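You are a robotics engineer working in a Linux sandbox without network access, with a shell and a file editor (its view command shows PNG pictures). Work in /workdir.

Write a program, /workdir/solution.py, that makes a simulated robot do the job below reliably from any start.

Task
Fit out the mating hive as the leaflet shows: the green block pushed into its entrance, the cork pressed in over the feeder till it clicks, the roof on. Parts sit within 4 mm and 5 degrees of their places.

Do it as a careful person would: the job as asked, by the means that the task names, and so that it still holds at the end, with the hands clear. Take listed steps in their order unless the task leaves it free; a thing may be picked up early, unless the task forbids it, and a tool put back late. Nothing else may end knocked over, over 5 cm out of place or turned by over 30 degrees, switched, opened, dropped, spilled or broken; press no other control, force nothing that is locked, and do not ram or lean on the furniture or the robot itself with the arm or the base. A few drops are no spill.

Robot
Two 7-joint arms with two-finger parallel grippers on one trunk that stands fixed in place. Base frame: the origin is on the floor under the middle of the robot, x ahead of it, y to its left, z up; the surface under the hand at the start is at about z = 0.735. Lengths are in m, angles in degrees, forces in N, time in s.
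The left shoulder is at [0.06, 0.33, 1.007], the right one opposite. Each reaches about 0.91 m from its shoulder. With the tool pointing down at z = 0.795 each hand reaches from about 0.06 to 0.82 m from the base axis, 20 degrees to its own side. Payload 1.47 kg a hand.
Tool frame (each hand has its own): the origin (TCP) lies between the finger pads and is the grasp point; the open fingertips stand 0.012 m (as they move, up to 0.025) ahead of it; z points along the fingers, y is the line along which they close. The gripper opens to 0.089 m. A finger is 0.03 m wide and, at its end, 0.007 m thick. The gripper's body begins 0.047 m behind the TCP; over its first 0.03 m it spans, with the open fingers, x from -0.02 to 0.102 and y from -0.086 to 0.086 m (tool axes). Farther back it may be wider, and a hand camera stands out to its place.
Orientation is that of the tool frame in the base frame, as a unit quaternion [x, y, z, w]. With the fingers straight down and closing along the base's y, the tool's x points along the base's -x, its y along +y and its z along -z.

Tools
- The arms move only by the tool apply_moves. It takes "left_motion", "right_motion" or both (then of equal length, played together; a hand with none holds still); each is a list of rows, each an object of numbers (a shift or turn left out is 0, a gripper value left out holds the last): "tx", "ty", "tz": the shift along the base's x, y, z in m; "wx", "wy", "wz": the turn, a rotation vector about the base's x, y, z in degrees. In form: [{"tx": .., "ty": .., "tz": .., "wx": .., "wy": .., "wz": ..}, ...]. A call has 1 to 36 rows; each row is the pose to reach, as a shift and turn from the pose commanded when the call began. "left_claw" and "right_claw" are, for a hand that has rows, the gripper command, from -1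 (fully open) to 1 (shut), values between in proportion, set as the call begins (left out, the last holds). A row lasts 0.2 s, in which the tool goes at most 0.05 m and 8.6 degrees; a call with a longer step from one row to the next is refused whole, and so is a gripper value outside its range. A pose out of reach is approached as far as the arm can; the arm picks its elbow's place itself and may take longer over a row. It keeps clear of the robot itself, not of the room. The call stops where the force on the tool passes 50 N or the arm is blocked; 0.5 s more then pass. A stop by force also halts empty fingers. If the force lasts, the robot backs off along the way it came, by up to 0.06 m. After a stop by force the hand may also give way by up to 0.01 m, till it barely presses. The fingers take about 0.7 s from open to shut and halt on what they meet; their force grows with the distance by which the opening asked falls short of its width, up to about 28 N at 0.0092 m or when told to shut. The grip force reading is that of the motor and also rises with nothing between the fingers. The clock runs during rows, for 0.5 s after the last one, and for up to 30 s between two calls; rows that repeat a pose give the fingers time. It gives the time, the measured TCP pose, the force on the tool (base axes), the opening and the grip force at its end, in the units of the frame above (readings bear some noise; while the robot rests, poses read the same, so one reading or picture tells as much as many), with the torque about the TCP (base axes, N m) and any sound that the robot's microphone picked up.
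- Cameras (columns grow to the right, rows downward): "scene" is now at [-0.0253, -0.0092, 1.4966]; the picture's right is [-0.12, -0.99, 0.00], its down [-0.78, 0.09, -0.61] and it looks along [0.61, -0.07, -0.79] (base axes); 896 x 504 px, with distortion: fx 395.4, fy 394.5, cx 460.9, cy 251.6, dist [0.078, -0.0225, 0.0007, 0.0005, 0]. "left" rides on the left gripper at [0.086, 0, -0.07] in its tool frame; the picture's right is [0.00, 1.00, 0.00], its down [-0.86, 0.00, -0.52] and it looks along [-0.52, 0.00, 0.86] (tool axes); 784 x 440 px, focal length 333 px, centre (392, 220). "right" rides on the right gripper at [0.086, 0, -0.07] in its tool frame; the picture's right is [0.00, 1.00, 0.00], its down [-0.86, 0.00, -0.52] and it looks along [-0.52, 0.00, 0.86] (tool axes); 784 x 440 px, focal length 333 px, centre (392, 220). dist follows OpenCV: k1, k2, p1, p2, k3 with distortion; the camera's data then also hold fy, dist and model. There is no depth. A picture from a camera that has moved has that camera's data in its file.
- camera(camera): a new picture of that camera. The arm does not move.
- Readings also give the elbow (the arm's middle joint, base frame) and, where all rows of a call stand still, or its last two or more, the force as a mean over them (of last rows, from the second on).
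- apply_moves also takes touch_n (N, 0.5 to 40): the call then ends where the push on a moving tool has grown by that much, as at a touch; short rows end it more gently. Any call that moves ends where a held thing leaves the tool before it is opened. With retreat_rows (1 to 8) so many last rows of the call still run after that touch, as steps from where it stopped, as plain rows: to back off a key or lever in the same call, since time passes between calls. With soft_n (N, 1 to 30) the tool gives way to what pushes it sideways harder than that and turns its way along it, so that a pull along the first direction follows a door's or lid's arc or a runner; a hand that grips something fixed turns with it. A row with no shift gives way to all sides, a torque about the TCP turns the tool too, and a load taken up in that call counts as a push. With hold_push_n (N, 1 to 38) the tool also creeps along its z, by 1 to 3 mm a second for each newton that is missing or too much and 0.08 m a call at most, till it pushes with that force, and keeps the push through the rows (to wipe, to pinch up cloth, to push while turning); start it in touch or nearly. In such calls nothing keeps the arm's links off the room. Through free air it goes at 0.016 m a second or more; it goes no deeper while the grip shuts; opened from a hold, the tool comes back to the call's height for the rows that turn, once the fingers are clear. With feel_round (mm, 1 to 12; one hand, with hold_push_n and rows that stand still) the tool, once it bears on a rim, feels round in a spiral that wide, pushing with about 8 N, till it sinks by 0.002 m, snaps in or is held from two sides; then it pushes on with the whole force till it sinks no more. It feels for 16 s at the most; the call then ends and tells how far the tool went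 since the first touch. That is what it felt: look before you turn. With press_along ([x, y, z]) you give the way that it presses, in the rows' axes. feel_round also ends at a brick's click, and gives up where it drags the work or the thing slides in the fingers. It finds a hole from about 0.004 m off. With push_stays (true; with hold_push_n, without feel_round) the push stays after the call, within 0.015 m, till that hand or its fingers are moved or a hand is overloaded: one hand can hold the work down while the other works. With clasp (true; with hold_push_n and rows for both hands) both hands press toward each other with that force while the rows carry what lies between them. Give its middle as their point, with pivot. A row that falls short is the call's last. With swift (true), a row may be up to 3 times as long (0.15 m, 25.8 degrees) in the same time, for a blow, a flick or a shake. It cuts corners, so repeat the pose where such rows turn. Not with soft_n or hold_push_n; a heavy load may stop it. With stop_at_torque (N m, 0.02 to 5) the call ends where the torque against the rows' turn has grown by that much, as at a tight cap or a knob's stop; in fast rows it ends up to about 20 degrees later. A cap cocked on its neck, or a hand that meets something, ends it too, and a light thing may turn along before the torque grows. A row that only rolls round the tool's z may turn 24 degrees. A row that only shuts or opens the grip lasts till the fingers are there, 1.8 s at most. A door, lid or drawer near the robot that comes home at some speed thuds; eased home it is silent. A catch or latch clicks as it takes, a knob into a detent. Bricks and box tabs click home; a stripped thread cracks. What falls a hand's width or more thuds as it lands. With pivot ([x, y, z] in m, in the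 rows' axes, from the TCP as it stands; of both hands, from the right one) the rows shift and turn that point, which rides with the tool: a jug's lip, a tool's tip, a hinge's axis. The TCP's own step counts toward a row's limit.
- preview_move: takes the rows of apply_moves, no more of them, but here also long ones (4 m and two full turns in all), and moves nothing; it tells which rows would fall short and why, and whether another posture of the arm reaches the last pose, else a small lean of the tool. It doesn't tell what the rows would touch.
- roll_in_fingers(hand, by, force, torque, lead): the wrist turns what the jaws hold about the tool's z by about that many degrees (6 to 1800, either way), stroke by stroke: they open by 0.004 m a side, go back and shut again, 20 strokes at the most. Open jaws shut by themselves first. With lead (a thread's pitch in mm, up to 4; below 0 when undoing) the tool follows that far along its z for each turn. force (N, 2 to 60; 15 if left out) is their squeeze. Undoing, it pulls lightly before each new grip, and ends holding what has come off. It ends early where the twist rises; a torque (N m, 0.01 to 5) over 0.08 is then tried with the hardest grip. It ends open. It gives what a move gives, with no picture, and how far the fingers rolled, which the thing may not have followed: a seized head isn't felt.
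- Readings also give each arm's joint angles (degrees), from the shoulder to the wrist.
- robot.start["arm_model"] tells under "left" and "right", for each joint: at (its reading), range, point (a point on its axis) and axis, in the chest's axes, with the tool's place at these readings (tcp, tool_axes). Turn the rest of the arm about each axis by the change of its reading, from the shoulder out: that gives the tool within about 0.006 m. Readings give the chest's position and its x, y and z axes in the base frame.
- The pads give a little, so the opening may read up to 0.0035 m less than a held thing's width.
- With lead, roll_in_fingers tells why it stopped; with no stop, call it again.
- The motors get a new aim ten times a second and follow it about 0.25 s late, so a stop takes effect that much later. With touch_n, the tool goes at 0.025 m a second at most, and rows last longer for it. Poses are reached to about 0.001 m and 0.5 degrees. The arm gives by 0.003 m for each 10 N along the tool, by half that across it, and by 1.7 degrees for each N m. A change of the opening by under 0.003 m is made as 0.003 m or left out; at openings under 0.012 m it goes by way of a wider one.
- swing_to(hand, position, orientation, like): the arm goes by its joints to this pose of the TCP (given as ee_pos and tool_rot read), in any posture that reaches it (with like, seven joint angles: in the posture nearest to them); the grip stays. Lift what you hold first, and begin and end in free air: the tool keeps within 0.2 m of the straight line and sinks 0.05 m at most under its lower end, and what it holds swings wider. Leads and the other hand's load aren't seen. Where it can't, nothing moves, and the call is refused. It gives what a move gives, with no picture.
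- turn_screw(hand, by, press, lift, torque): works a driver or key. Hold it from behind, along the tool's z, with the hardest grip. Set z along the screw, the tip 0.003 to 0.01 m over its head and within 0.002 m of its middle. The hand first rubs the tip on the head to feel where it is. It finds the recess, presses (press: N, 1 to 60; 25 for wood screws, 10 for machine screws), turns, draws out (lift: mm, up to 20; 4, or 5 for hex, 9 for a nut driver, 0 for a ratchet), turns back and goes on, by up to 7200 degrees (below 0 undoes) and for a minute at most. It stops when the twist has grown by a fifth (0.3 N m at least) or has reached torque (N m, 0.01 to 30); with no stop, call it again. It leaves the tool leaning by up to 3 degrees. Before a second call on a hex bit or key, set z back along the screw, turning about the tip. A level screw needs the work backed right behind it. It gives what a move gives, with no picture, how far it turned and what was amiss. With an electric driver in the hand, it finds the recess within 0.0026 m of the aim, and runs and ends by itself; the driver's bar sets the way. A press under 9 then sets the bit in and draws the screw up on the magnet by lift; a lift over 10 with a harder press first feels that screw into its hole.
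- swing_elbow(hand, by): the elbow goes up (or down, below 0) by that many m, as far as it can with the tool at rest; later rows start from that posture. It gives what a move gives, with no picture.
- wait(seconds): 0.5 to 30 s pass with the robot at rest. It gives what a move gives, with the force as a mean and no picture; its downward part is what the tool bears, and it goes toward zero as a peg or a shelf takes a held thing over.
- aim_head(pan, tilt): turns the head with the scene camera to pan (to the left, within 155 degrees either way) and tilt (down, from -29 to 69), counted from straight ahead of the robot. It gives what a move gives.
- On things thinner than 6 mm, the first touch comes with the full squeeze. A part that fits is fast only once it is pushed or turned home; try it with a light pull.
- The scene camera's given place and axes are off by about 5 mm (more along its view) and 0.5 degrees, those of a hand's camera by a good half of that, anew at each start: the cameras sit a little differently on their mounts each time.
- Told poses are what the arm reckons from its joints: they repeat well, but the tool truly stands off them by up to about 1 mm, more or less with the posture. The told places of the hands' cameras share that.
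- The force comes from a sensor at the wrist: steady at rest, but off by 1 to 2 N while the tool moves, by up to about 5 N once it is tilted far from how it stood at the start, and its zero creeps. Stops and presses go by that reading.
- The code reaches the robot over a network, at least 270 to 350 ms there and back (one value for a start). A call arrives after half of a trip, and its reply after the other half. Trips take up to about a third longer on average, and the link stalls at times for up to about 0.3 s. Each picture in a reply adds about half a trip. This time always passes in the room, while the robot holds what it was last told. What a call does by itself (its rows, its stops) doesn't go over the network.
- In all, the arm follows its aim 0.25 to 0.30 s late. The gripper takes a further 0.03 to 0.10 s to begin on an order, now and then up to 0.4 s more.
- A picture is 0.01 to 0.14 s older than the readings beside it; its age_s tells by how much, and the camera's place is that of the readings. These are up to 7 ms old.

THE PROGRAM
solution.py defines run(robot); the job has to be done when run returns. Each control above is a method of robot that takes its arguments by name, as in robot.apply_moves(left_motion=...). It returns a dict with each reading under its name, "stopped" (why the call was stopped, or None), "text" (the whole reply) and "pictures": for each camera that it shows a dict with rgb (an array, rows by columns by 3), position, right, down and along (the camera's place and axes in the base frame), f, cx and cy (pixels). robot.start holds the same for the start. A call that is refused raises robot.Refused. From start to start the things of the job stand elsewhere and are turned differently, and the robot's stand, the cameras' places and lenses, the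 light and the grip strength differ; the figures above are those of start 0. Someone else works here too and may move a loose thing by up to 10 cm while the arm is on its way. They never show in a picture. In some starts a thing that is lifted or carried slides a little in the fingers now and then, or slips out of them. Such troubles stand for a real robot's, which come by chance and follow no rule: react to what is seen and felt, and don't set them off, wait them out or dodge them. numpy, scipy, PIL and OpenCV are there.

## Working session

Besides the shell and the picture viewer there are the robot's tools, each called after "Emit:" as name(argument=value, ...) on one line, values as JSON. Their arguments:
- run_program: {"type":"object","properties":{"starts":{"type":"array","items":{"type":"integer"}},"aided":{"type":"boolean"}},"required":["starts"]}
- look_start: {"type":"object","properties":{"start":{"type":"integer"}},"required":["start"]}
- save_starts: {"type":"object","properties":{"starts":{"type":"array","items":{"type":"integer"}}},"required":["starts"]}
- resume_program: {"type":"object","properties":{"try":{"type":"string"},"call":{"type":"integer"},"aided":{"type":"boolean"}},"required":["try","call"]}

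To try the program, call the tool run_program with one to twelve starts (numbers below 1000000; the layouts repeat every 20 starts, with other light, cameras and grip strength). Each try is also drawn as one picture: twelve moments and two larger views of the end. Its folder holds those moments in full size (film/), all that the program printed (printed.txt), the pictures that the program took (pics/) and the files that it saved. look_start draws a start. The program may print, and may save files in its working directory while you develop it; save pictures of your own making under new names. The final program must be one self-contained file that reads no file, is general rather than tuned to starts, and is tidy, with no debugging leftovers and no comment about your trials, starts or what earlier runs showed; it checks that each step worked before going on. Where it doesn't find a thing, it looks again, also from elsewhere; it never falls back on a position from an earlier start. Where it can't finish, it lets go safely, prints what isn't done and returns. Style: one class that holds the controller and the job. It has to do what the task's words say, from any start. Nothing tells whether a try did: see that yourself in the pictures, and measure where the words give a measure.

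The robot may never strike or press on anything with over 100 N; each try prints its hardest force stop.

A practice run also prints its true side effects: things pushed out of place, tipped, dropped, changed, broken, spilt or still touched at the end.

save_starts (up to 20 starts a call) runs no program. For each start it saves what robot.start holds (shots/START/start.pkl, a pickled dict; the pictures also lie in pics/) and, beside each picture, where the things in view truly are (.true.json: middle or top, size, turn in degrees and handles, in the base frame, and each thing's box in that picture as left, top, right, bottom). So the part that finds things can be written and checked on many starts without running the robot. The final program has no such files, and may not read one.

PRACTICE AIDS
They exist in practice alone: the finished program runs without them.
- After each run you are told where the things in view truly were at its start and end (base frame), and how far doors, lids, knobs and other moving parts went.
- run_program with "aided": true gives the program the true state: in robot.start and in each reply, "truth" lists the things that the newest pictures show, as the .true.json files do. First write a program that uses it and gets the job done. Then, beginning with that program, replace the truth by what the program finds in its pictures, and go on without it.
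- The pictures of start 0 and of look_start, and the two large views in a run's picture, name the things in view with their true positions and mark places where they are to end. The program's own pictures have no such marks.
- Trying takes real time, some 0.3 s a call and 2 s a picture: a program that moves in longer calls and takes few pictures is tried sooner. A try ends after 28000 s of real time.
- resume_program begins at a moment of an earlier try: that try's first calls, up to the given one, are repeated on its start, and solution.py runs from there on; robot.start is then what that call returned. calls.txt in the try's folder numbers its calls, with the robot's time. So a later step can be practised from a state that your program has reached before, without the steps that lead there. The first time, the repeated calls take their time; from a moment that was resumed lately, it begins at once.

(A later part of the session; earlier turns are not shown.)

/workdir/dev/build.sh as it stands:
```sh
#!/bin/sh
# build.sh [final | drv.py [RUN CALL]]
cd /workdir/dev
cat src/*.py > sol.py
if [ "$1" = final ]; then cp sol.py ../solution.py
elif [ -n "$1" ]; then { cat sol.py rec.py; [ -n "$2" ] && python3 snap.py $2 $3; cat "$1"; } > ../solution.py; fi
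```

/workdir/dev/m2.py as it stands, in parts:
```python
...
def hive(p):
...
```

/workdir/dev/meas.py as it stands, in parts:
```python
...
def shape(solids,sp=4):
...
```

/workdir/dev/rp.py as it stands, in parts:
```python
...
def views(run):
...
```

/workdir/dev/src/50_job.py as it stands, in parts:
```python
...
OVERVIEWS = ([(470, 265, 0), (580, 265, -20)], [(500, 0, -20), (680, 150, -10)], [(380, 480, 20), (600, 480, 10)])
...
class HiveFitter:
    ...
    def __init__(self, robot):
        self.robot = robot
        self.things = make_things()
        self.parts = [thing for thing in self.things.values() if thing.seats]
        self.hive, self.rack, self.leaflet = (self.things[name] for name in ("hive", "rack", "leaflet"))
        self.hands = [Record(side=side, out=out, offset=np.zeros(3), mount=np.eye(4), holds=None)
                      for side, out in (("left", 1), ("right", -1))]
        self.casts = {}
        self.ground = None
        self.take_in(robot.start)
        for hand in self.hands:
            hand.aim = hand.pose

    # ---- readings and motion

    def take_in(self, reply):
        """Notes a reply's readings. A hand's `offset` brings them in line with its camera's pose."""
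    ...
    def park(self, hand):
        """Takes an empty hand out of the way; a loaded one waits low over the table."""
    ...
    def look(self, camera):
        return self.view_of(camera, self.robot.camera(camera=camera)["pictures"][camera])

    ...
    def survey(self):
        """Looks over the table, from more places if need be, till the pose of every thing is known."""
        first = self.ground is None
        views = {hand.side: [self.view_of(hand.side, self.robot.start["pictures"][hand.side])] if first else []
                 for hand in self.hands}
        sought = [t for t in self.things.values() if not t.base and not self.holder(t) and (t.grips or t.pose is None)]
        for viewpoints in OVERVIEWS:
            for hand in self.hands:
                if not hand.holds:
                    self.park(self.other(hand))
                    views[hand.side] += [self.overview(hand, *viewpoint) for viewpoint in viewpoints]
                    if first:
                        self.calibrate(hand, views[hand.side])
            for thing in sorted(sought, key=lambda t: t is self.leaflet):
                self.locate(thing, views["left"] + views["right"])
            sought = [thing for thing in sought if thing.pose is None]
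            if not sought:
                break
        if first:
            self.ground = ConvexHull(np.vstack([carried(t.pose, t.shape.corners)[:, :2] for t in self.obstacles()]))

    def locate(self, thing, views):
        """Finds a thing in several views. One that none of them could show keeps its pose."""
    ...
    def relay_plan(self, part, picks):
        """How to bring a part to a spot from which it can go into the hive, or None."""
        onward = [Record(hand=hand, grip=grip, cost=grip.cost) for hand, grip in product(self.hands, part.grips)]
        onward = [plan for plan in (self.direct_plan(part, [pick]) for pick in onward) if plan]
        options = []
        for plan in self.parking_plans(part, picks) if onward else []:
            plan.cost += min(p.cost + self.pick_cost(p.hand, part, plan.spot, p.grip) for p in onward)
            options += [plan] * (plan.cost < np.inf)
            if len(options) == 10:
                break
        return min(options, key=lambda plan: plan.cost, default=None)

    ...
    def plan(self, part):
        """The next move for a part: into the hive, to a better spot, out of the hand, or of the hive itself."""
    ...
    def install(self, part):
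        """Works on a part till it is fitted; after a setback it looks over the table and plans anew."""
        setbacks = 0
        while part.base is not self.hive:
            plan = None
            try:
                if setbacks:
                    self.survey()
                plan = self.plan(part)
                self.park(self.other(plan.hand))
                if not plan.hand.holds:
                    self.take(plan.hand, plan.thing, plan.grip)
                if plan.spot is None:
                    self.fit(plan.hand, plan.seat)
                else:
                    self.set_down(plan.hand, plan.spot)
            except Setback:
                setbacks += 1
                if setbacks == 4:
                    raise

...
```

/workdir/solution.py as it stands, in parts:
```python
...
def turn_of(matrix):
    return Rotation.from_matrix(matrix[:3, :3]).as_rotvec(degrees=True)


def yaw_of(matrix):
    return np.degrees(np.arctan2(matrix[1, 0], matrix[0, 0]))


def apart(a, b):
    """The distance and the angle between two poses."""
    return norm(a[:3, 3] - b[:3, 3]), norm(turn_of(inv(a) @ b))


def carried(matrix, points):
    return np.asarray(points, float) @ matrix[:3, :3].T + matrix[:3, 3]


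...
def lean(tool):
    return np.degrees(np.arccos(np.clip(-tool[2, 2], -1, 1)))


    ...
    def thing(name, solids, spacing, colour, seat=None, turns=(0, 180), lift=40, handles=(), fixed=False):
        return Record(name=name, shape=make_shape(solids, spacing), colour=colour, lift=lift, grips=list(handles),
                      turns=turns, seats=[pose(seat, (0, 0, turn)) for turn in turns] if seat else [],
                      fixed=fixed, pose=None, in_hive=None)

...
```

```bash
cd /workdir/dev; cat rec.py snap.py drv.py t3.py lg.py calls.py rp.py; ls ../runs
```

```text
import pickle as _pk, time as _tm
class Rec:
    """dev only: logs every call and reply"""
    def __init__(s,robot):
        s._r=robot; s.start=robot.start; s.Refused=robot.Refused; s.log=[('start',{},s._slim(robot.start))]; s.job=None; s.snaps={}; s.truth=None
    def _slim(s,o):
        d=dict(o); d['pictures']={c:{k:(v if k!='rgb' else cv2.imencode('.png',v)[1]) for k,v in p.items()} for c,p in o.get('pictures',{}).items()}
        return d
    def snap(s):
        J=s.job
        if J: s.snaps[len(s.log)-1]=_pk.dumps(dict(things={n:{k:v for k,v in vars(t).items() if k not in('shape','grips','seats','turns')} for n,t in J.things.items()},
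            hands=[{k:(v.name if k=='holds' and v else v) for k,v in vars(h).items()} for h in J.hands],
            rest={k:v for k,v in vars(J).items() if k not in('robot','things','hands','hive','rack','reply') and not callable(v)}))
    def __getattr__(s,n):
        f=getattr(s._r,n)
        def g(**kw):
            s.snap()
            try: o=f(**kw)
            except s.Refused as e:
                s.log.append((n,kw,{'refused':str(e),'pictures':{}})); raise
            if o.get('truth'): s.truth=o['truth']
            if o.get('heard'): print('   HEARD',len(s.log),o['heard'])
            s.log.append((n,kw,s._slim(o))); return o
        return g
    def save(s): _pk.dump(s.log,open('log.pkl','wb')); _pk.dump(s.snaps,open('snaps.pkl','wb'))
def restore(J,blob):
    import base64,zlib
    d=_pk.loads(zlib.decompress(base64.b64decode(blob)))
    for n,t in d['things'].items(): vars(J.things[n]).update(t)
    for h,v in zip(J.hands,d['hands']):
        vars(h).update(v); h.holds=J.things[h.holds] if h.holds else None
    vars(J).update(d['rest'])
def show_truth(R,*names):
    T=R.truth['things'] if isinstance(R.truth,dict) else R.truth
    print('   truth',[(t['name'],t['centre'],t['yaw'],t['tilt']) for t in T if any(n in t['name'] for n in names)])
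import sys,glob,pickle,base64,zlib
d=glob.glob(f'/workdir/runs/{int(sys.argv[1]):03d}_*')[0]
print('SNAP =',base64.b64encode(zlib.compress(pickle.load(open(d+'/snaps.pkl','rb'))[int(sys.argv[2])])))

def run(robot):
    np.set_printoptions(suppress=True, linewidth=170)
    robot=Rec(robot)
    try: HiveFitter(robot).run()
    finally: robot.save()
from tr import *
import time,sys
class Fake:
    def __init__(s,d): s.start=d
def job(i):
    d,P=shot(i);J=HiveFitter(Fake(d))
    if 'leaflet' not in P: P['leaflet']=pose((P['rack'][0,3]+235,-150,735),(0,0,-90))
    for k,T in P.items():
        if k[:5] not in('frame','exclu'):J.things[k].pose=T
    J.follow()
    J.ground=ConvexHull(np.vstack([carried(t.pose,t.shape.corners)[:,:2] for t in J.obstacles()]))
    return J
def sim(J):
    line='';t0=time.time()
    for p in J.parts:
        for k in range(4):
            try: pl=J.plan(p)
            except Setback as e: line+=p.name+' NONE | ';break
            if pl.thing is J.hive:
                D=pl.spot-J.hive.pose;line+=f'[hive {pl.hand.side[0].upper()} {D[0,3]:.0f},{D[1,3]:.0f},{yaw_of(inv(J.hive.pose)@pl.spot):.0f}] ';J.put(J.hive,pl.spot);continue
            line+=p.name[:2]+p.name[-1]+f' {pl.hand.side[0].upper()}{"*" if pl.spot is not None else ""}{lean(pl.grip.tool):.0f} {pl.cost:.1f}| '
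            if pl.spot is None:break
            p.base=None;p.pose=pl.spot
        p.base,p.place=J.hive,p.seats[0];J.follow()
    return line+'%.0fs'%(time.time()-t0)
if __name__=='__main__':
  for i in map(int,sys.argv[1:]): print(i,sim(job(i)),flush=True)
import pickle,cv2,numpy as np,glob
from scipy.spatial.transform import Rotation as Rot
def load(run):
    d=glob.glob(f'/workdir/runs/{int(run):03d}_*')[0]
    L=pickle.load(open(d+'/log.pkl','rb'))
    for n,kw,o in L:
        for c,p in o['pictures'].items(): p['rgb']=cv2.imdecode(p['rgb'],1)
    return L
def mont(ims,out,cols=2,sc=1):
    ims=[cv2.resize(np.ascontiguousarray(i),None,fx=sc,fy=sc,interpolation=cv2.INTER_CUBIC if sc>1 else cv2.INTER_AREA) for i in ims]
    h=max(i.shape[0] for i in ims);w=max(i.shape[1] for i in ims)
    M=np.zeros(((len(ims)+cols-1)//cols*h,cols*w,3),np.uint8)
    for k,i in enumerate(ims): M[k//cols*h:k//cols*h+i.shape[0],k%cols*w:k%cols*w+i.shape[1]]=i
    cv2.imwrite('/workdir/pics/'+out,M[...,::-1])
def tag(im,t):
    im=np.ascontiguousarray(im).copy(); cv2.putText(im,str(t),(5,28),0,1,(255,255,0),2); return im
import sys
from lg import *
np.set_printoptions(suppress=True,linewidth=200,precision=1)
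L=load(sys.argv[1]);a=int(sys.argv[2]) if len(sys.argv)>2 else 0;b=int(sys.argv[3]) if len(sys.argv)>3 else 9999
for k,(n,kw,o) in enumerate(L):
    if not a<=k<=b: continue
    s=f'{k} {n} '
    side=None
    for key,v in kw.items():
        if key.endswith('_motion'): side=key[:-7]; s+=f'{side[0].upper()}x{len(v)} {np.array(list(v[-1].values()))*[1e3,1e3,1e3,1,1,1]} '
        elif key=='hand': side=v
        else: s+=f'{key}={np.round(v,2) if not isinstance(v,str) else v} '
    if side and f'{side}_ee_pos' in o:
        s+=f"-> t{o['time_s']} {np.array(o[side+'_ee_pos'])*1e3} F{np.array(o[side+'_contact_force'])} w{o[side+'_grip_width']*1e3:.1f}"
        if len(sys.argv)>4: s+=f" J{np.array(o[side+'_joint angles'])}"
    s+=' '+(o.get('refused') or o.get('text','').split('time_s')[0].strip().replace('\n',' '))[:260] if n!='camera' else ''
    print(s)
# replay helpers: rebuild calibrated views from a log
from lg import *
from tr import *
np.set_printoptions(suppress=True,linewidth=200,precision=2)
class Fake:
    def __init__(s,d): s.start=d
def views(run):
    L=load(run);J=HiveFitter(Fake(L[0][2]));V={};own={'left':[],'right':[]}
    for k,(n,kw,o) in enumerate(L):
        if 'left_ee_pos' in o: J.take_in(o)
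        for c,p in o['pictures'].items():
            v=J.view_of(c,p);v.cam=c;v.k=k;v.raw=p['rgb'];v.truth=o.get('truth')
            if c!='scene':
                h=J.hands[c=='right'];v.tool=h.pose.copy();v.opening=h.opening;v.toldtcp=h.told.copy()
                if h.opening>88 and len(own[c])<3: own[c].append(v)
            V[k if k else c]=v
    for h in J.hands:
        J.calibrate(h,own[h.side])
        for v in V.values():
            if v.cam==h.side: v.pose=v.told@h.mount
    return L,J,V
def tp(v): return truthposes(v.truth['things'] if isinstance(v.truth,dict) else v.truth)
def zoom(v,pts,c,half,sc,out=None):
    """crop round world point c, draw world points"""
    u=project(v,carried(inv(v.pose),c));M=np.array([[sc,0,-(u[0]-half)*sc],[0,sc,-(u[1]-half)*sc]])
    im=cv2.warpAffine(v.raw,M,(2*half*sc,2*half*sc),flags=cv2.INTER_CUBIC)
    im=np.clip(255*(im/255.)**0.7,0,255).astype(np.uint8)
    if len(pts):
        for p in project(v,carried(inv(v.pose),pts)):
            q=M@np.r_[p,1];cv2.circle(im,(int(q[0]),int(q[1])),1,(255,0,0),-1)
    return tag(im,v.k)
002_start5
003_start10
004_start18
005_start18
006_start18
007_start0
007_start12
007_start18
007_start19
007_start3
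007_start4
```

```bash
cd /workdir/dev; python3 - <<'E'
p='src/50_job.py';s=open(p).read()
s=s.replace("""            options += [plan] * (plan.cost < np.inf)
""","""            if plan.cost < np.inf:
                options.append(plan)
""")
open(p,'w').write(s)
E
./build.sh; cat tr.py; export OMP_NUM_THREADS=1 OPENBLAS_NUM_THREADS=1; (timeout 500 python3 t3.py 0 1 2 3 4 5 6 7 8 9 > /tmp/a.txt 2>&1 &  timeout 500 python3 t3.py 10 11 12 13 14 15 16 17 18 19 > /tmp/b.txt 2>&1; wait); cat /tmp/a.txt /tmp/b.txt
```

```text
import json,pickle,numpy as np
from sol import *
def truthposes(things):
    P={};n=0
    for t in things:
        c=np.array(t['centre'])*1000;k=t['name']
        T=pose((c[0],c[1],t['foot_top_z'][0]*1000),(0,0,t['yaw']))
        if k=='hive box':P['hive']=T@shifted(y=20)
        elif k=='wax frame':P[f'frame {n+1}']=T@shifted(z=96);n+=1
        elif k=='queen excluder':P['excluder']=T@shifted(z=103)
        else:P[{'feeder tub':'feeder','entrance block':'block','crown board':'board','hive roof':'roof','cork':'cork','hive leaflet':'leaflet'}.get(k,k)]=T
    return P
def shot(i):
    T={}
    for c in ['scene','left','right']:
        for t in json.load(open(f'/workdir/shots/{i}/pics/000_{c}.true.json'))['things']: T[(t['name'],tuple(t['centre']))]=t
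    P=truthposes(T.values());P['rack']=P['excluder']@shifted(-109,0,-113)
    return pickle.load(open(f'/workdir/shots/{i}/start.pkl','rb')),P
0 blk L12 1.8| exr R10 0.6| fer R8 2.1| fr1 R15 1.2| fr2 R15 1.2| fr3 R30 1.8| fr4 L*15 5.4| fr4 R0 4.6| bod R0 0.7| cok R0 0.8| rof R0 0.5| 1s
1 blk R*0 4.5| blk R8 1.7| exr R0 0.4| fer R0 0.7| fr1 R15 1.2| fr2 L15 1.1| fr3 L15 1.1| fr4 L0 2.5| bod R0 0.6| cok R0 0.8| rof R0 0.7| 2s
2 blk L*0 1.8| blk R8 1.3| exr L10 0.6| fer L0 0.8| fr1 L15 1.2| fr2 L30 1.8| fr3 L40 2.7| [hive R -25,100,-14] fr4 L0 3.5| bod L0 1.0| cork NONE | rof R0 0.4| 52s
3 blk L15 1.8| exr R0 0.5| fer L*0 1.8| fer R0 0.8| fr1 R15 1.2| fr2 R15 1.1| fr3 R30 1.8| fr4 L0 5.6| bod R0 0.7| cok L*0 1.5| cok R0 0.8| rof R0 0.5| 5s
4 blk L8 1.7| exr R0 0.4| fer R0 0.8| fr1 R0 0.8| fr2 R15 1.1| fr3 R15 1.1| fr4 L*0 2.6| fr4 R0 2.0| bod R0 0.7| cok R0 0.8| rof R0 0.5| 2s
5 blk L*0 2.5| blk L8 1.6| exr R0 0.4| fer R0 0.9| fr1 R0 0.8| fr2 L0 0.8| fr3 L0 0.8| fr4 L0 1.9| bod L0 0.6| cok R0 0.8| rof R0 0.7| 4s
6 blk L*0 4.6| blk R15 3.0| exr R0 0.4| fer R0 0.9| fr1 R0 0.8| fr2 R0 0.8| fr3 R0 0.8| fr4 R0 1.9| bod R15 3.5| cok R0 0.8| rof R0 0.5| 3s
7 blk L8 3.0| exr R0 0.4| fer R0 0.8| fr1 R0 0.8| fr2 R15 1.1| fr3 L15 1.1| fr4 L0 2.1| bod R0 0.7| cok R0 0.8| rof R0 0.5| 1s
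8 blk L8 2.5| exr R0 0.4| fer L*0 1.8| fer R0 0.8| fr1 R15 1.2| fr2 L0 1.1| fr3 L0 0.8| fr4 L0 1.9| bod L0 0.6| cok R0 0.8| rof R0 0.5| 2s
9 blk L*0 1.8| blk L8 1.2| exr R0 0.4| fer R0 0.8| fr1 R0 0.8| fr2 R0 0.8| fr3 R0 0.8| fr4 R0 2.2| bod R15 2.5| cok R0 0.8| rof R0 0.5| 5s
10 blk L8 2.6| exr R0 0.4| fer R0 0.8| fr1 R0 0.8| fr2 R0 0.8| fr3 L15 1.1| fr4 L0 2.0| bod L15 1.0| cok R0 0.8| rof R0 0.6| 1s
11 blk R*15 1.8| blk R8 0.8| exr R0 0.4| fer R8 1.3| fr1 R0 0.8| fr2 R15 1.1| fr3 R15 1.1| fr4 L*0 2.6| fr4 R0 2.0| bod R0 0.7| cok R0 1.1| rof R0 0.6| 3s
12 blk L15 1.8| exr R0 0.4| fer R0 0.8| fr1 R0 0.8| fr2 R0 0.8| fr3 R0 0.8| fr4 L0 2.0| bod L15 1.0| cok R0 0.8| rof R0 0.5| 1s
13 blk R8 1.6| exr R10 0.6| fer L*0 1.8| fer R0 0.7| fr1 L15 1.2| fr2 L15 1.1| fr3 L15 1.1| fr4 L0 1.9| bod R0 0.6| cok R0 0.8| rof R0 0.5| 2s
14 blk R8 2.6| exr R0 0.4| fer L0 0.8| fr1 L15 1.2| fr2 L15 1.1| fr3 L30 1.8| fr4 L*0 3.7| fr4 R0 3.1| bod R0 0.9| cok L0 0.8| rof R0 0.7| 2s
15 [hive R 0,0,-14] blk R8 3.0| exr R0 0.4| fer R0 0.7| fr1 R0 0.8| fr2 R0 0.8| fr3 R15 1.1| fr4 R0 4.8| bod R0 0.7| cok R0 1.1| rof R0 0.4| 5s
16 [hive R 0,-25,0] blk L15 2.7| exr R0 0.6| fer L8 1.5| fr1 R15 1.2| fr2 R15 1.1| fr3 R30 1.9| fr4 L*0 4.3| fr4 R0 3.7| bod R0 0.6| cok R0 0.8| rof R0 0.5| 4s
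17 blk L12 2.2| exr R0 0.4| fer R0 0.8| fr1 R0 0.8| fr2 R0 0.8| fr3 R0 0.8| fr4 R0 2.2| bod R15 2.1| cok R0 0.8| rof R0 0.5| 2s
18 blk L8 1.2| exr R0 0.4| fer R0 0.8| fr1 R0 0.8| fr2 R0 0.8| fr3 L0 0.8| fr4 L0 1.9| bod L0 0.6| cok R0 0.8| rof R0 0.6| 1s
19 blk L8 1.1| exr R0 0.4| fer R0 0.8| fr1 R15 1.2| fr2 R15 1.2| fr3 L15 1.1| fr4 L0 2.5| bod R0 0.7| cok R0 0.8| rof R0 0.5| 1s
```

View /workdir/start0/pics/000_scene.png

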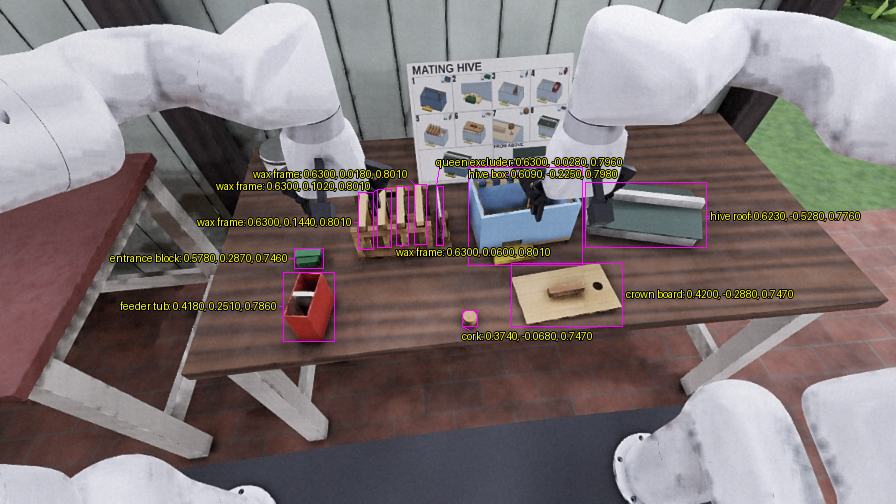

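```bash
cd /workdir/dev; cat > rec.py <<'E'

import pickle as _pk, time as _tm, traceback as _tb
_out=open('dev.txt','w')
def say(*a):
    print(*a,file=_out,flush=True)
class Rec:
    """dev only: logs every call and reply"""
    def __init__(s,robot):
        s._r=robot; s.start=robot.start; s.Refused=robot.Refused; s.log=[('start',{},s._slim(robot.start))]; s.job=None; s.snaps={}; s.truth=robot.start.get('truth'); s.t=0
    def _slim(s,o):
        d=dict(o); d['pictures']={c:{k:(v if k!='rgb' else cv2.imencode('.png',v)[1]) for k,v in p.items()} for c,p in o.get('pictures',{}).items()}
        return d
    def snap(s):
        J=s.job
        if J: s.snaps[len(s.log)-1]=_pk.dumps(dict(things={n:{k:(v.name if k=='base' and v else v) for k,v in vars(t).items() if k not in('shape','grips','seats','turns','solids')} for n,t in J.things.items()},
            hands=[{k:(v.name if k=='holds' and v else v) for k,v in vars(h).items()} for h in J.hands],
            rest={k:v for k,v in vars(J).items() if k not in('robot','things','hands','hive','rack','leaflet','parts','reply') and not callable(v)}))
    def __getattr__(s,n):
        f=getattr(s._r,n)
        def g(**kw):
            s.snap()
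            try: o=f(**kw)
            except s.Refused as e:
                say('   REFUSED',len(s.log),n,str(e)[:150])
                s.log.append((n,kw,{'refused':str(e),'pictures':{}})); raise
            if o.get('truth'): s.truth=o['truth']
            s.t=o.get('time_s',s.t)
            if o.get('heard'): say('   HEARD',len(s.log),o['heard'])
            if o.get('stopped') and 'touch' not in str(o['stopped']): say('   STOP',len(s.log),str(o['stopped'])[:150])
            s.log.append((n,kw,s._slim(o))); return o
        return g
    def save(s): _pk.dump(s.log,open('log.pkl','wb')); _pk.dump(s.snaps,open('snaps.pkl','wb'))
def restore(J,blob):
    import base64,zlib
    d=_pk.loads(zlib.decompress(base64.b64decode(blob)) if blob[:1]!=b'\x80' else blob)
    for n,t in d['things'].items():
        vars(J.things[n]).update(t)
        if t['base']: J.things[n].base=J.things[t['base']]
    for h,v in zip(J.hands,d['hands']):
        vars(h).update(v); h.holds=J.things[h.holds] if h.holds else None
    vars(J).update(d['rest'])
_NAMES={'hive':'hive box','excluder':'queen excluder','feeder':'feeder tub','block':'entrance block','board':'crown board','roof':'hive roof','cork':'cork','leaflet':'hive leaflet','frame':'wax frame'}
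def versus(R,t):
    """error of a believed pose against the truth"""
    if t.pose is None: return 'None'
    if not R.truth: return ''
    T=R.truth['things'] if isinstance(R.truth,dict) else R.truth
    T=[x for x in T if x['name']==_NAMES.get(t.name.split()[0])]
    if not T: return 'no truth'
    c=carried(t.pose,t.shape.middle)
    x=min(T,key=lambda x:norm(np.array(x['centre'])*1000-c));d=c-np.array(x['centre'])*1000
    m=360/len(t.turns)
    return 'err %.1f %.1f %.1f yaw %.1f tilt %s'%(*d,(yaw_of(t.pose)-x['yaw']+m/2)%m-m/2,x['tilt'])
def six(T): return '[%.1f %.1f %.1f | %.1f %.1f %.1f]'%(*T[:3,3],*turn_of(T))
E
cat > drv.py <<'E'

_S=Setback
class Setback(RuntimeError):
    def __init__(s,m):
        super().__init__(m); say('!! SETBACK',len(_R.log)-1,m)
class Dev(HiveFitter):
    def n(s): return f'{len(s.robot.log)-1} t{s.robot.t:.0f}'
    def survey(s,*a,**k):
        t0=_tm.process_time();super().survey(*a,**k)
        say(s.n(),'survey cpu %.0f'%(_tm.process_time()-t0),'; '.join(f'{t.name} {versus(s.robot,t)}' for t in s.things.values() if not t.base))
    def plan(s,part):
        t0=_tm.process_time();p=super().plan(part)
        say(s.n(),'PLAN',part.name,':',p.thing.name,p.hand.side,'lean %.0f cost %.1f'%(lean(p.grip.tool),p.cost),'' if p.spot is None else 'to '+six(p.spot),'cpu %.0f'%(_tm.process_time()-t0))
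        return p
    def confirm(s,view,thing):
        r=super().confirm(view,thing);s.robot.last=r;return r
    def observe(s,view,thing):
        old=thing.pose;super().observe(view,thing);r=s.robot.last
        say('  ',s.n(),'obs',thing.name,'moved %.1f %.1f'%apart(old,thing.pose),'SEARCHED' if not r else 'sh %.2f col %.2f n %d'%(r.share,r.colour,r.count),versus(s.robot,thing))
    def observe_held(s,view,hand):
        old=hand.grasp;f=super().observe_held(view,hand)
        say('  ',s.n(),'held',six(inv(hand.grasp)@old),' '.join('%.2f/%d'%(x.share,x.count) for x in f),'w%.1f'%hand.opening,versus(s.robot,hand.holds))
        return f
    def take(s,hand,thing,grip):
        super().take(hand,thing,grip);say('  ',s.n(),'took w%.1f'%hand.opening,hand.force)
    def let_go(s,hand):
        say('  ',s.n(),'let go at',six(inv(s.hive.pose)@hand.holds.pose) if s.hive.pose is not None else '',hand.force);super().let_go(hand)
    def inspect(s,hand,part,*a):
        p=super().inspect(hand,part,*a);say('  ',s.n(),'inspect',six(p),versus(s.robot,part),'| hive',versus(s.robot,s.hive));return p
def run(robot):
    global _R
    np.set_printoptions(suppress=True, linewidth=170,precision=1)
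    _R=robot=Rec(robot)
    try:
        J=Dev(robot)
        if 'SNAP' in globals(): restore(J,SNAP); J.take_in(robot.start)
        robot.job=J
        J.run(); say(J.n(),'END')
    except Exception:
        say(_tb.format_exc()[-900:]); print('failed')
    finally: robot.save()
E
cat > snap.py <<'E'
import sys,glob,pickle,base64,zlib
from lg import folder
print('SNAP =',base64.b64encode(zlib.compress(pickle.load(open(folder(sys.argv[1])+'/snaps.pkl','rb'))[int(sys.argv[2])])))
E
python3 - <<'E'
s=open('lg.py').read()
s=s.replace("""def load(run):
    d=glob.glob(f'/workdir/runs/{int(run):03d}_*')[0]
""","""def folder(run):
    a,*b=str(run).split('.')
    return glob.glob(f'/workdir/runs/{int(a):03d}_start'+(b[0] if b else '*'))[0]
def load(run):
    d=folder(run)
""")
open('lg.py','w').write(s)
E
./build.sh drv.py; python3 -c "import ast;ast.parse(open('../solution.py').read())"
```

```text
(no output)
```

Emit:
run_program(starts=[18,9], aided=true)

```text
start 18: the program ran to its end; ended at 81 s after 22 calls; force stops 0; side effects: porch hive block is still touched; picture: runs/008_start18/film.png
truly, at the start (base frame, m): hive box middle [0.46, -0.132, 0.798], turned -89.0 degrees; wax frame middle [0.48, 0.194, 0.801], turned -90.0 degrees; wax frame middle [0.48, 0.152, 0.801], turned -90.0 degrees; wax frame middle [0.48, 0.11, 0.801], turned -90.0 degrees; wax frame middle [0.48, 0.068, 0.801], turned -90.0 degrees; queen excluder middle [0.48, 0.022, 0.796], turned -90.0 degrees; feeder tub middle [0.268, 0.187, 0.786], turned -138.0 degrees; entrance block middle [0.528, 0.275, 0.746], turned 138.0 degrees; crown board middle [0.268, -0.184, 0.747], turned -91.0 degrees; hive roof middle [0.453, -0.491, 0.776], turned 41.0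 degrees; cork middle [0.344, 0.022, 0.747], turned 95.0 degrees; hive leaflet middle [0.735, -0.282, 0.868], turned -89.0 degrees
truly, at the end (base frame, m): hive box middle [0.46, -0.132, 0.798], turned -89.0 degrees; wax frame middle [0.48, 0.194, 0.801], turned -90.0 degrees; wax frame middle [0.48, 0.152, 0.801], turned -90.0 degrees; wax frame middle [0.48, 0.11, 0.801], turned -90.0 degrees; wax frame middle [0.48, 0.068, 0.801], turned -90.0 degrees; queen excluder middle [0.48, 0.022, 0.796], turned -90.0 degrees; feeder tub middle [0.268, 0.187, 0.786], turned -138.0 degrees; entrance block middle [0.406, -0.099, 0.889], turned -89.0 degrees; crown board middle [0.268, -0.184, 0.747], turned -91.0 degrees; hive roof middle [0.453, -0.491, 0.776], turned 41.0 degrees; cork middle [0.344, 0.022, 0.747], turned 95.0 degrees; hive leaflet middle [0.735, -0.282, 0.868], turned -89.0 degrees
failed

start 9: the program ran to its end; ended at 79 s after 21 calls; force stops 0; side effects: porch hive block is still touched; picture: runs/008_start9/film.png
truly, at the start (base frame, m): hive box middle [0.458, -0.287, 0.798], turned -97.0 degrees; wax frame middle [0.48, 0.144, 0.801], turned -90.0 degrees; wax frame middle [0.48, 0.102, 0.801], turned -90.0 degrees; wax frame middle [0.48, 0.06, 0.801], turned -90.0 degrees; wax frame middle [0.48, 0.018, 0.801], turned -90.0 degrees; queen excluder middle [0.48, -0.028, 0.796], turned -90.0 degrees; feeder tub middle [0.333, 0.175, 0.786], turned 153.0 degrees; entrance block middle [0.363, -0.038, 0.746], turned 80.0 degrees; crown board middle [0.268, -0.24, 0.747], turned -84.0 degrees; hive roof middle [0.596, -0.559, 0.776], turned -18.0 degrees; cork middle [0.301, 0.085, 0.747], turned -108.0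 degrees; hive leaflet middle [0.714, -0.184, 0.868], turned -102.0 degrees
truly, at the end (base frame, m): hive box middle [0.458, -0.287, 0.798], turned -97.0 degrees; wax frame middle [0.48, 0.144, 0.801], turned -90.0 degrees; wax frame middle [0.48, 0.102, 0.801], turned -90.0 degrees; wax frame middle [0.48, 0.06, 0.801], turned -90.0 degrees; wax frame middle [0.48, 0.018, 0.801], turned -90.0 degrees; queen excluder middle [0.48, -0.028, 0.796], turned -90.0 degrees; feeder tub middle [0.333, 0.175, 0.786], turned 153.0 degrees; entrance block middle [0.326, -0.031, 0.89], turned 0.0 degrees; crown board middle [0.268, -0.24, 0.747], turned -84.0 degrees; hive roof middle [0.596, -0.559, 0.776], turned -18.0 degrees; cork middle [0.301, 0.085, 0.747], turned -108.0 degrees; hive leaflet middle [0.714, -0.184, 0.868], turned -102.0 degrees
failed
```

```bash
cd /workdir/runs; cat 008_start18/dev.txt; head -5 008_start9/dev.txt
```

```text
12 t25 survey cpu 26 hive err -1.5 -0.5 -0.2 yaw 0.3 tilt 0; rack no truth; leaflet err 239.8 474.3 -0.5 yaw -1.0 tilt 0; block err 0.8 -0.7 0.0 yaw -0.1 tilt 0; feeder err 1.0 -0.1 -0.1 yaw 0.4 tilt 0; board err 1.1 -1.4 -0.0 yaw 0.6 tilt 0; cork err -1.1 -2.1 -0.0 yaw -7.6 tilt 0; roof err 0.1 -0.5 0.4 yaw 0.4 tilt 0
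12 t25 PLAN block : block left lean 8 cost 1.2  cpu 0
   15 t58 obs block moved 0.4 0.3 sh 0.75 col 0.91 n 110 err 0.4 -0.5 -0.1 yaw 0.1 tilt 0
   18 t70 took w58.0 [-1.2  0.4  4. ]
252, in run
    self.install(part)
    ~~~~~~~~~~~~^^^^^^
  File "solution.py", line 1241, in install
    self.fit(plan.hand, plan.seat)
    ~~~~~~~~^^^^^^^^^^^^^^^^^^^^^^
  File "solution.py", line 1195, in fit
    self.slide_block(hand, seat)
    ~~~~~~~~~~~~~~~~^^^^^^^^^^^^
  File "solution.py", line 1143, in slide_block
    self.line_up(hand, self.hive, seat)
    ~~~~~~~~~~~~^^^^^^^^^^^^^^^^^^^^^^^
  File "solution.py", line 1108, in line_up
    self.observe_held(view, hand)
    ~~~~~~~~~~~~~~~~~^^^^^^^^^^^^
  File "solution.py", line 1333, in observe_held
    old=hand.grasp;f=super().observe_held(view,hand)
                     ~~~~~~~~~~~~~~~~~~~~^^^^^^^^^^^
  File "solution.py", line 877, in observe_held
    chosen = fits[fits[1].share > fits[0].share + 0.12]
             ~~~~^^^^^^^^^^^^^^^^^^^^^^^^^^^^^^^^^^^^^^
TypeError: list indices must be integers or slices, not numpy.bool

12 t25 survey cpu 25 hive err 0.4 -1.7 1.0 yaw 0.1 tilt 0; rack no truth; leaflet err 3.2 -4.5 -0.5 yaw 0.3 tilt 0; block err 1.8 -2.1 -0.1 yaw -0.3 tilt 0; feeder err -0.8 0.3 -0.1 yaw -0.3 tilt 0; board err 2.6 -1.6 -0.0 yaw -0.5 tilt 0; cork err 3.6 -3.9 -0.0 yaw 5.7 tilt 0; roof err 2.7 -2.8 0.2 yaw -0.5 tilt 0
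12 t25 PLAN block : block left lean 0 cost 1.8 to [325.7 -31.1 735.0 | 0.0 0.0 0.0] cpu 4
   15 t62 obs block moved 3.4 0.0 sh 0.88 col 0.90 n 128 err 0.1 0.9 -0.2 yaw -0.3 tilt 0
   18 t73 took w58.0 [ 0.3 -0.1  0.1]
Traceback (most recent call last):
```

```bash
cd /workdir/dev; python3 - <<'E'
p='src/50_job.py';s=open(p).read()
s=s.replace("chosen = fits[fits[1].share > fits[0].share + 0.12]","chosen = fits[1] if fits[1].share > fits[0].share + 0.12 else fits[0]")
s=s.replace("""        for viewpoints in OVERVIEWS:
            for hand in self.hands:
""","""        for hand in self.hands:
            self.park(hand)
        scene = self.look("scene")
        for viewpoints in OVERVIEWS:
            for hand in self.hands:
""")
s=s.replace("""self.locate(thing, views["left"] + views["right"])""","""self.locate(thing, [scene] if thing is self.leaflet else views["left"] + views["right"])""")
s=s.replace("""sought = [thing for thing in sought if thing.pose is None]""","""sought = [thing for thing in sought if thing.pose is None and thing is not self.leaflet]""")
s=s.replace("""                if setbacks:
                    self.survey()
""","""                if lost:
                    self.survey()
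                    lost = False
""").replace("""        setbacks = 0
        while part.base""","""        setbacks, lost = 0, False
        while part.base""").replace("""                setbacks += 1
""","""                setbacks, lost = setbacks + 1, True
""")
open(p,'w').write(s)
E
./build.sh drv.py
```

```text
(no output)
```

Emit:
run_program(starts=[18,9], aided=true)

```text
start 18: the program ran to its end; ended at 253 s after 94 calls; force stops 0; side effects: porch hive block is still touched; picture: runs/009_start18/film.png
truly, at the start (base frame, m): hive box middle [0.46, -0.132, 0.798], turned -89.0 degrees; wax frame middle [0.48, 0.194, 0.801], turned -90.0 degrees; wax frame middle [0.48, 0.152, 0.801], turned -90.0 degrees; wax frame middle [0.48, 0.11, 0.801], turned -90.0 degrees; wax frame middle [0.48, 0.068, 0.801], turned -90.0 degrees; queen excluder middle [0.48, 0.022, 0.796], turned -90.0 degrees; feeder tub middle [0.268, 0.187, 0.786], turned -138.0 degrees; entrance block middle [0.528, 0.275, 0.746], turned 138.0 degrees; crown board middle [0.268, -0.184, 0.747], turned -91.0 degrees; hive roof middle [0.453, -0.491, 0.776], turned 41.0 degrees; cork middle [0.344, 0.022, 0.747], turned 95.0 degrees; hive leaflet middle [0.735, -0.282, 0.868], turned -89.0 degrees
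truly, at the end (base frame, m): hive box middle [0.481, -0.127, 0.798], turned -98.0 degrees; wax frame middle [0.48, 0.194, 0.801], turned -90.0 degrees; wax frame middle [0.48, 0.152, 0.801], turned -90.0 degrees; wax frame middle [0.48, 0.11, 0.801], turned -90.0 degrees; wax frame middle [0.48, 0.068, 0.801], turned -90.0 degrees; queen excluder middle [0.48, 0.022, 0.796], turned -90.0 degrees; feeder tub middle [0.268, 0.187, 0.786], turned -138.0 degrees; entrance block middle [0.411, -0.082, 0.766], turned -98.0 degrees; crown board middle [0.268, -0.184, 0.747], turned -91.0 degrees; hive roof middle [0.453, -0.491, 0.776], turned 41.0 degrees; cork middle [0.344, 0.022, 0.747], turned 95.0 degrees; hive leaflet middle [0.735, -0.282, 0.868], turned -89.0 degrees
failed

start 9: the program ran to its end; ended at 392 s after 219 calls; force stops 0; side effects: porch hive excluder is still touched; picture: runs/009_start9/film.png
truly, at the start (base frame, m): hive box middle [0.458, -0.287, 0.798], turned -97.0 degrees; wax frame middle [0.48, 0.144, 0.801], turned -90.0 degrees; wax frame middle [0.48, 0.102, 0.801], turned -90.0 degrees; wax frame middle [0.48, 0.06, 0.801], turned -90.0 degrees; wax frame middle [0.48, 0.018, 0.801], turned -90.0 degrees; queen excluder middle [0.48, -0.028, 0.796], turned -90.0 degrees; feeder tub middle [0.333, 0.175, 0.786], turned 153.0 degrees; entrance block middle [0.363, -0.038, 0.746], turned 80.0 degrees; crown board middle [0.268, -0.24, 0.747], turned -84.0 degrees; hive roof middle [0.596, -0.559, 0.776], turned -18.0 degrees; cork middle [0.301, 0.085, 0.747], turned -108.0 degrees; hive leaflet middle [0.714, -0.184, 0.868], turned -102.0 degrees
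truly, at the end (base frame, m): hive box middle [0.462, -0.288, 0.798], turned -98.0 degrees; wax frame middle [0.48, 0.144, 0.801], turned -90.0 degrees; wax frame middle [0.48, 0.102, 0.801], turned -90.0 degrees; wax frame middle [0.48, 0.06, 0.801], turned -90.0 degrees; wax frame middle [0.48, 0.018, 0.801], turned -90.0 degrees; queen excluder middle [0.473, -0.334, 0.903], turned -97.0 degrees; feeder tub middle [0.333, 0.175, 0.786], turned 153.0 degrees; entrance block middle [0.414, -0.247, 0.758], turned -97.0 degrees; crown board middle [0.268, -0.24, 0.747], turned -84.0 degrees; hive roof middle [0.596, -0.559, 0.776], turned -18.0 degrees; cork middle [0.301, 0.085, 0.747], turned -108.0 degrees; hive leaflet middle [0.714, -0.184, 0.868], turned -102.0 degrees
failed
```

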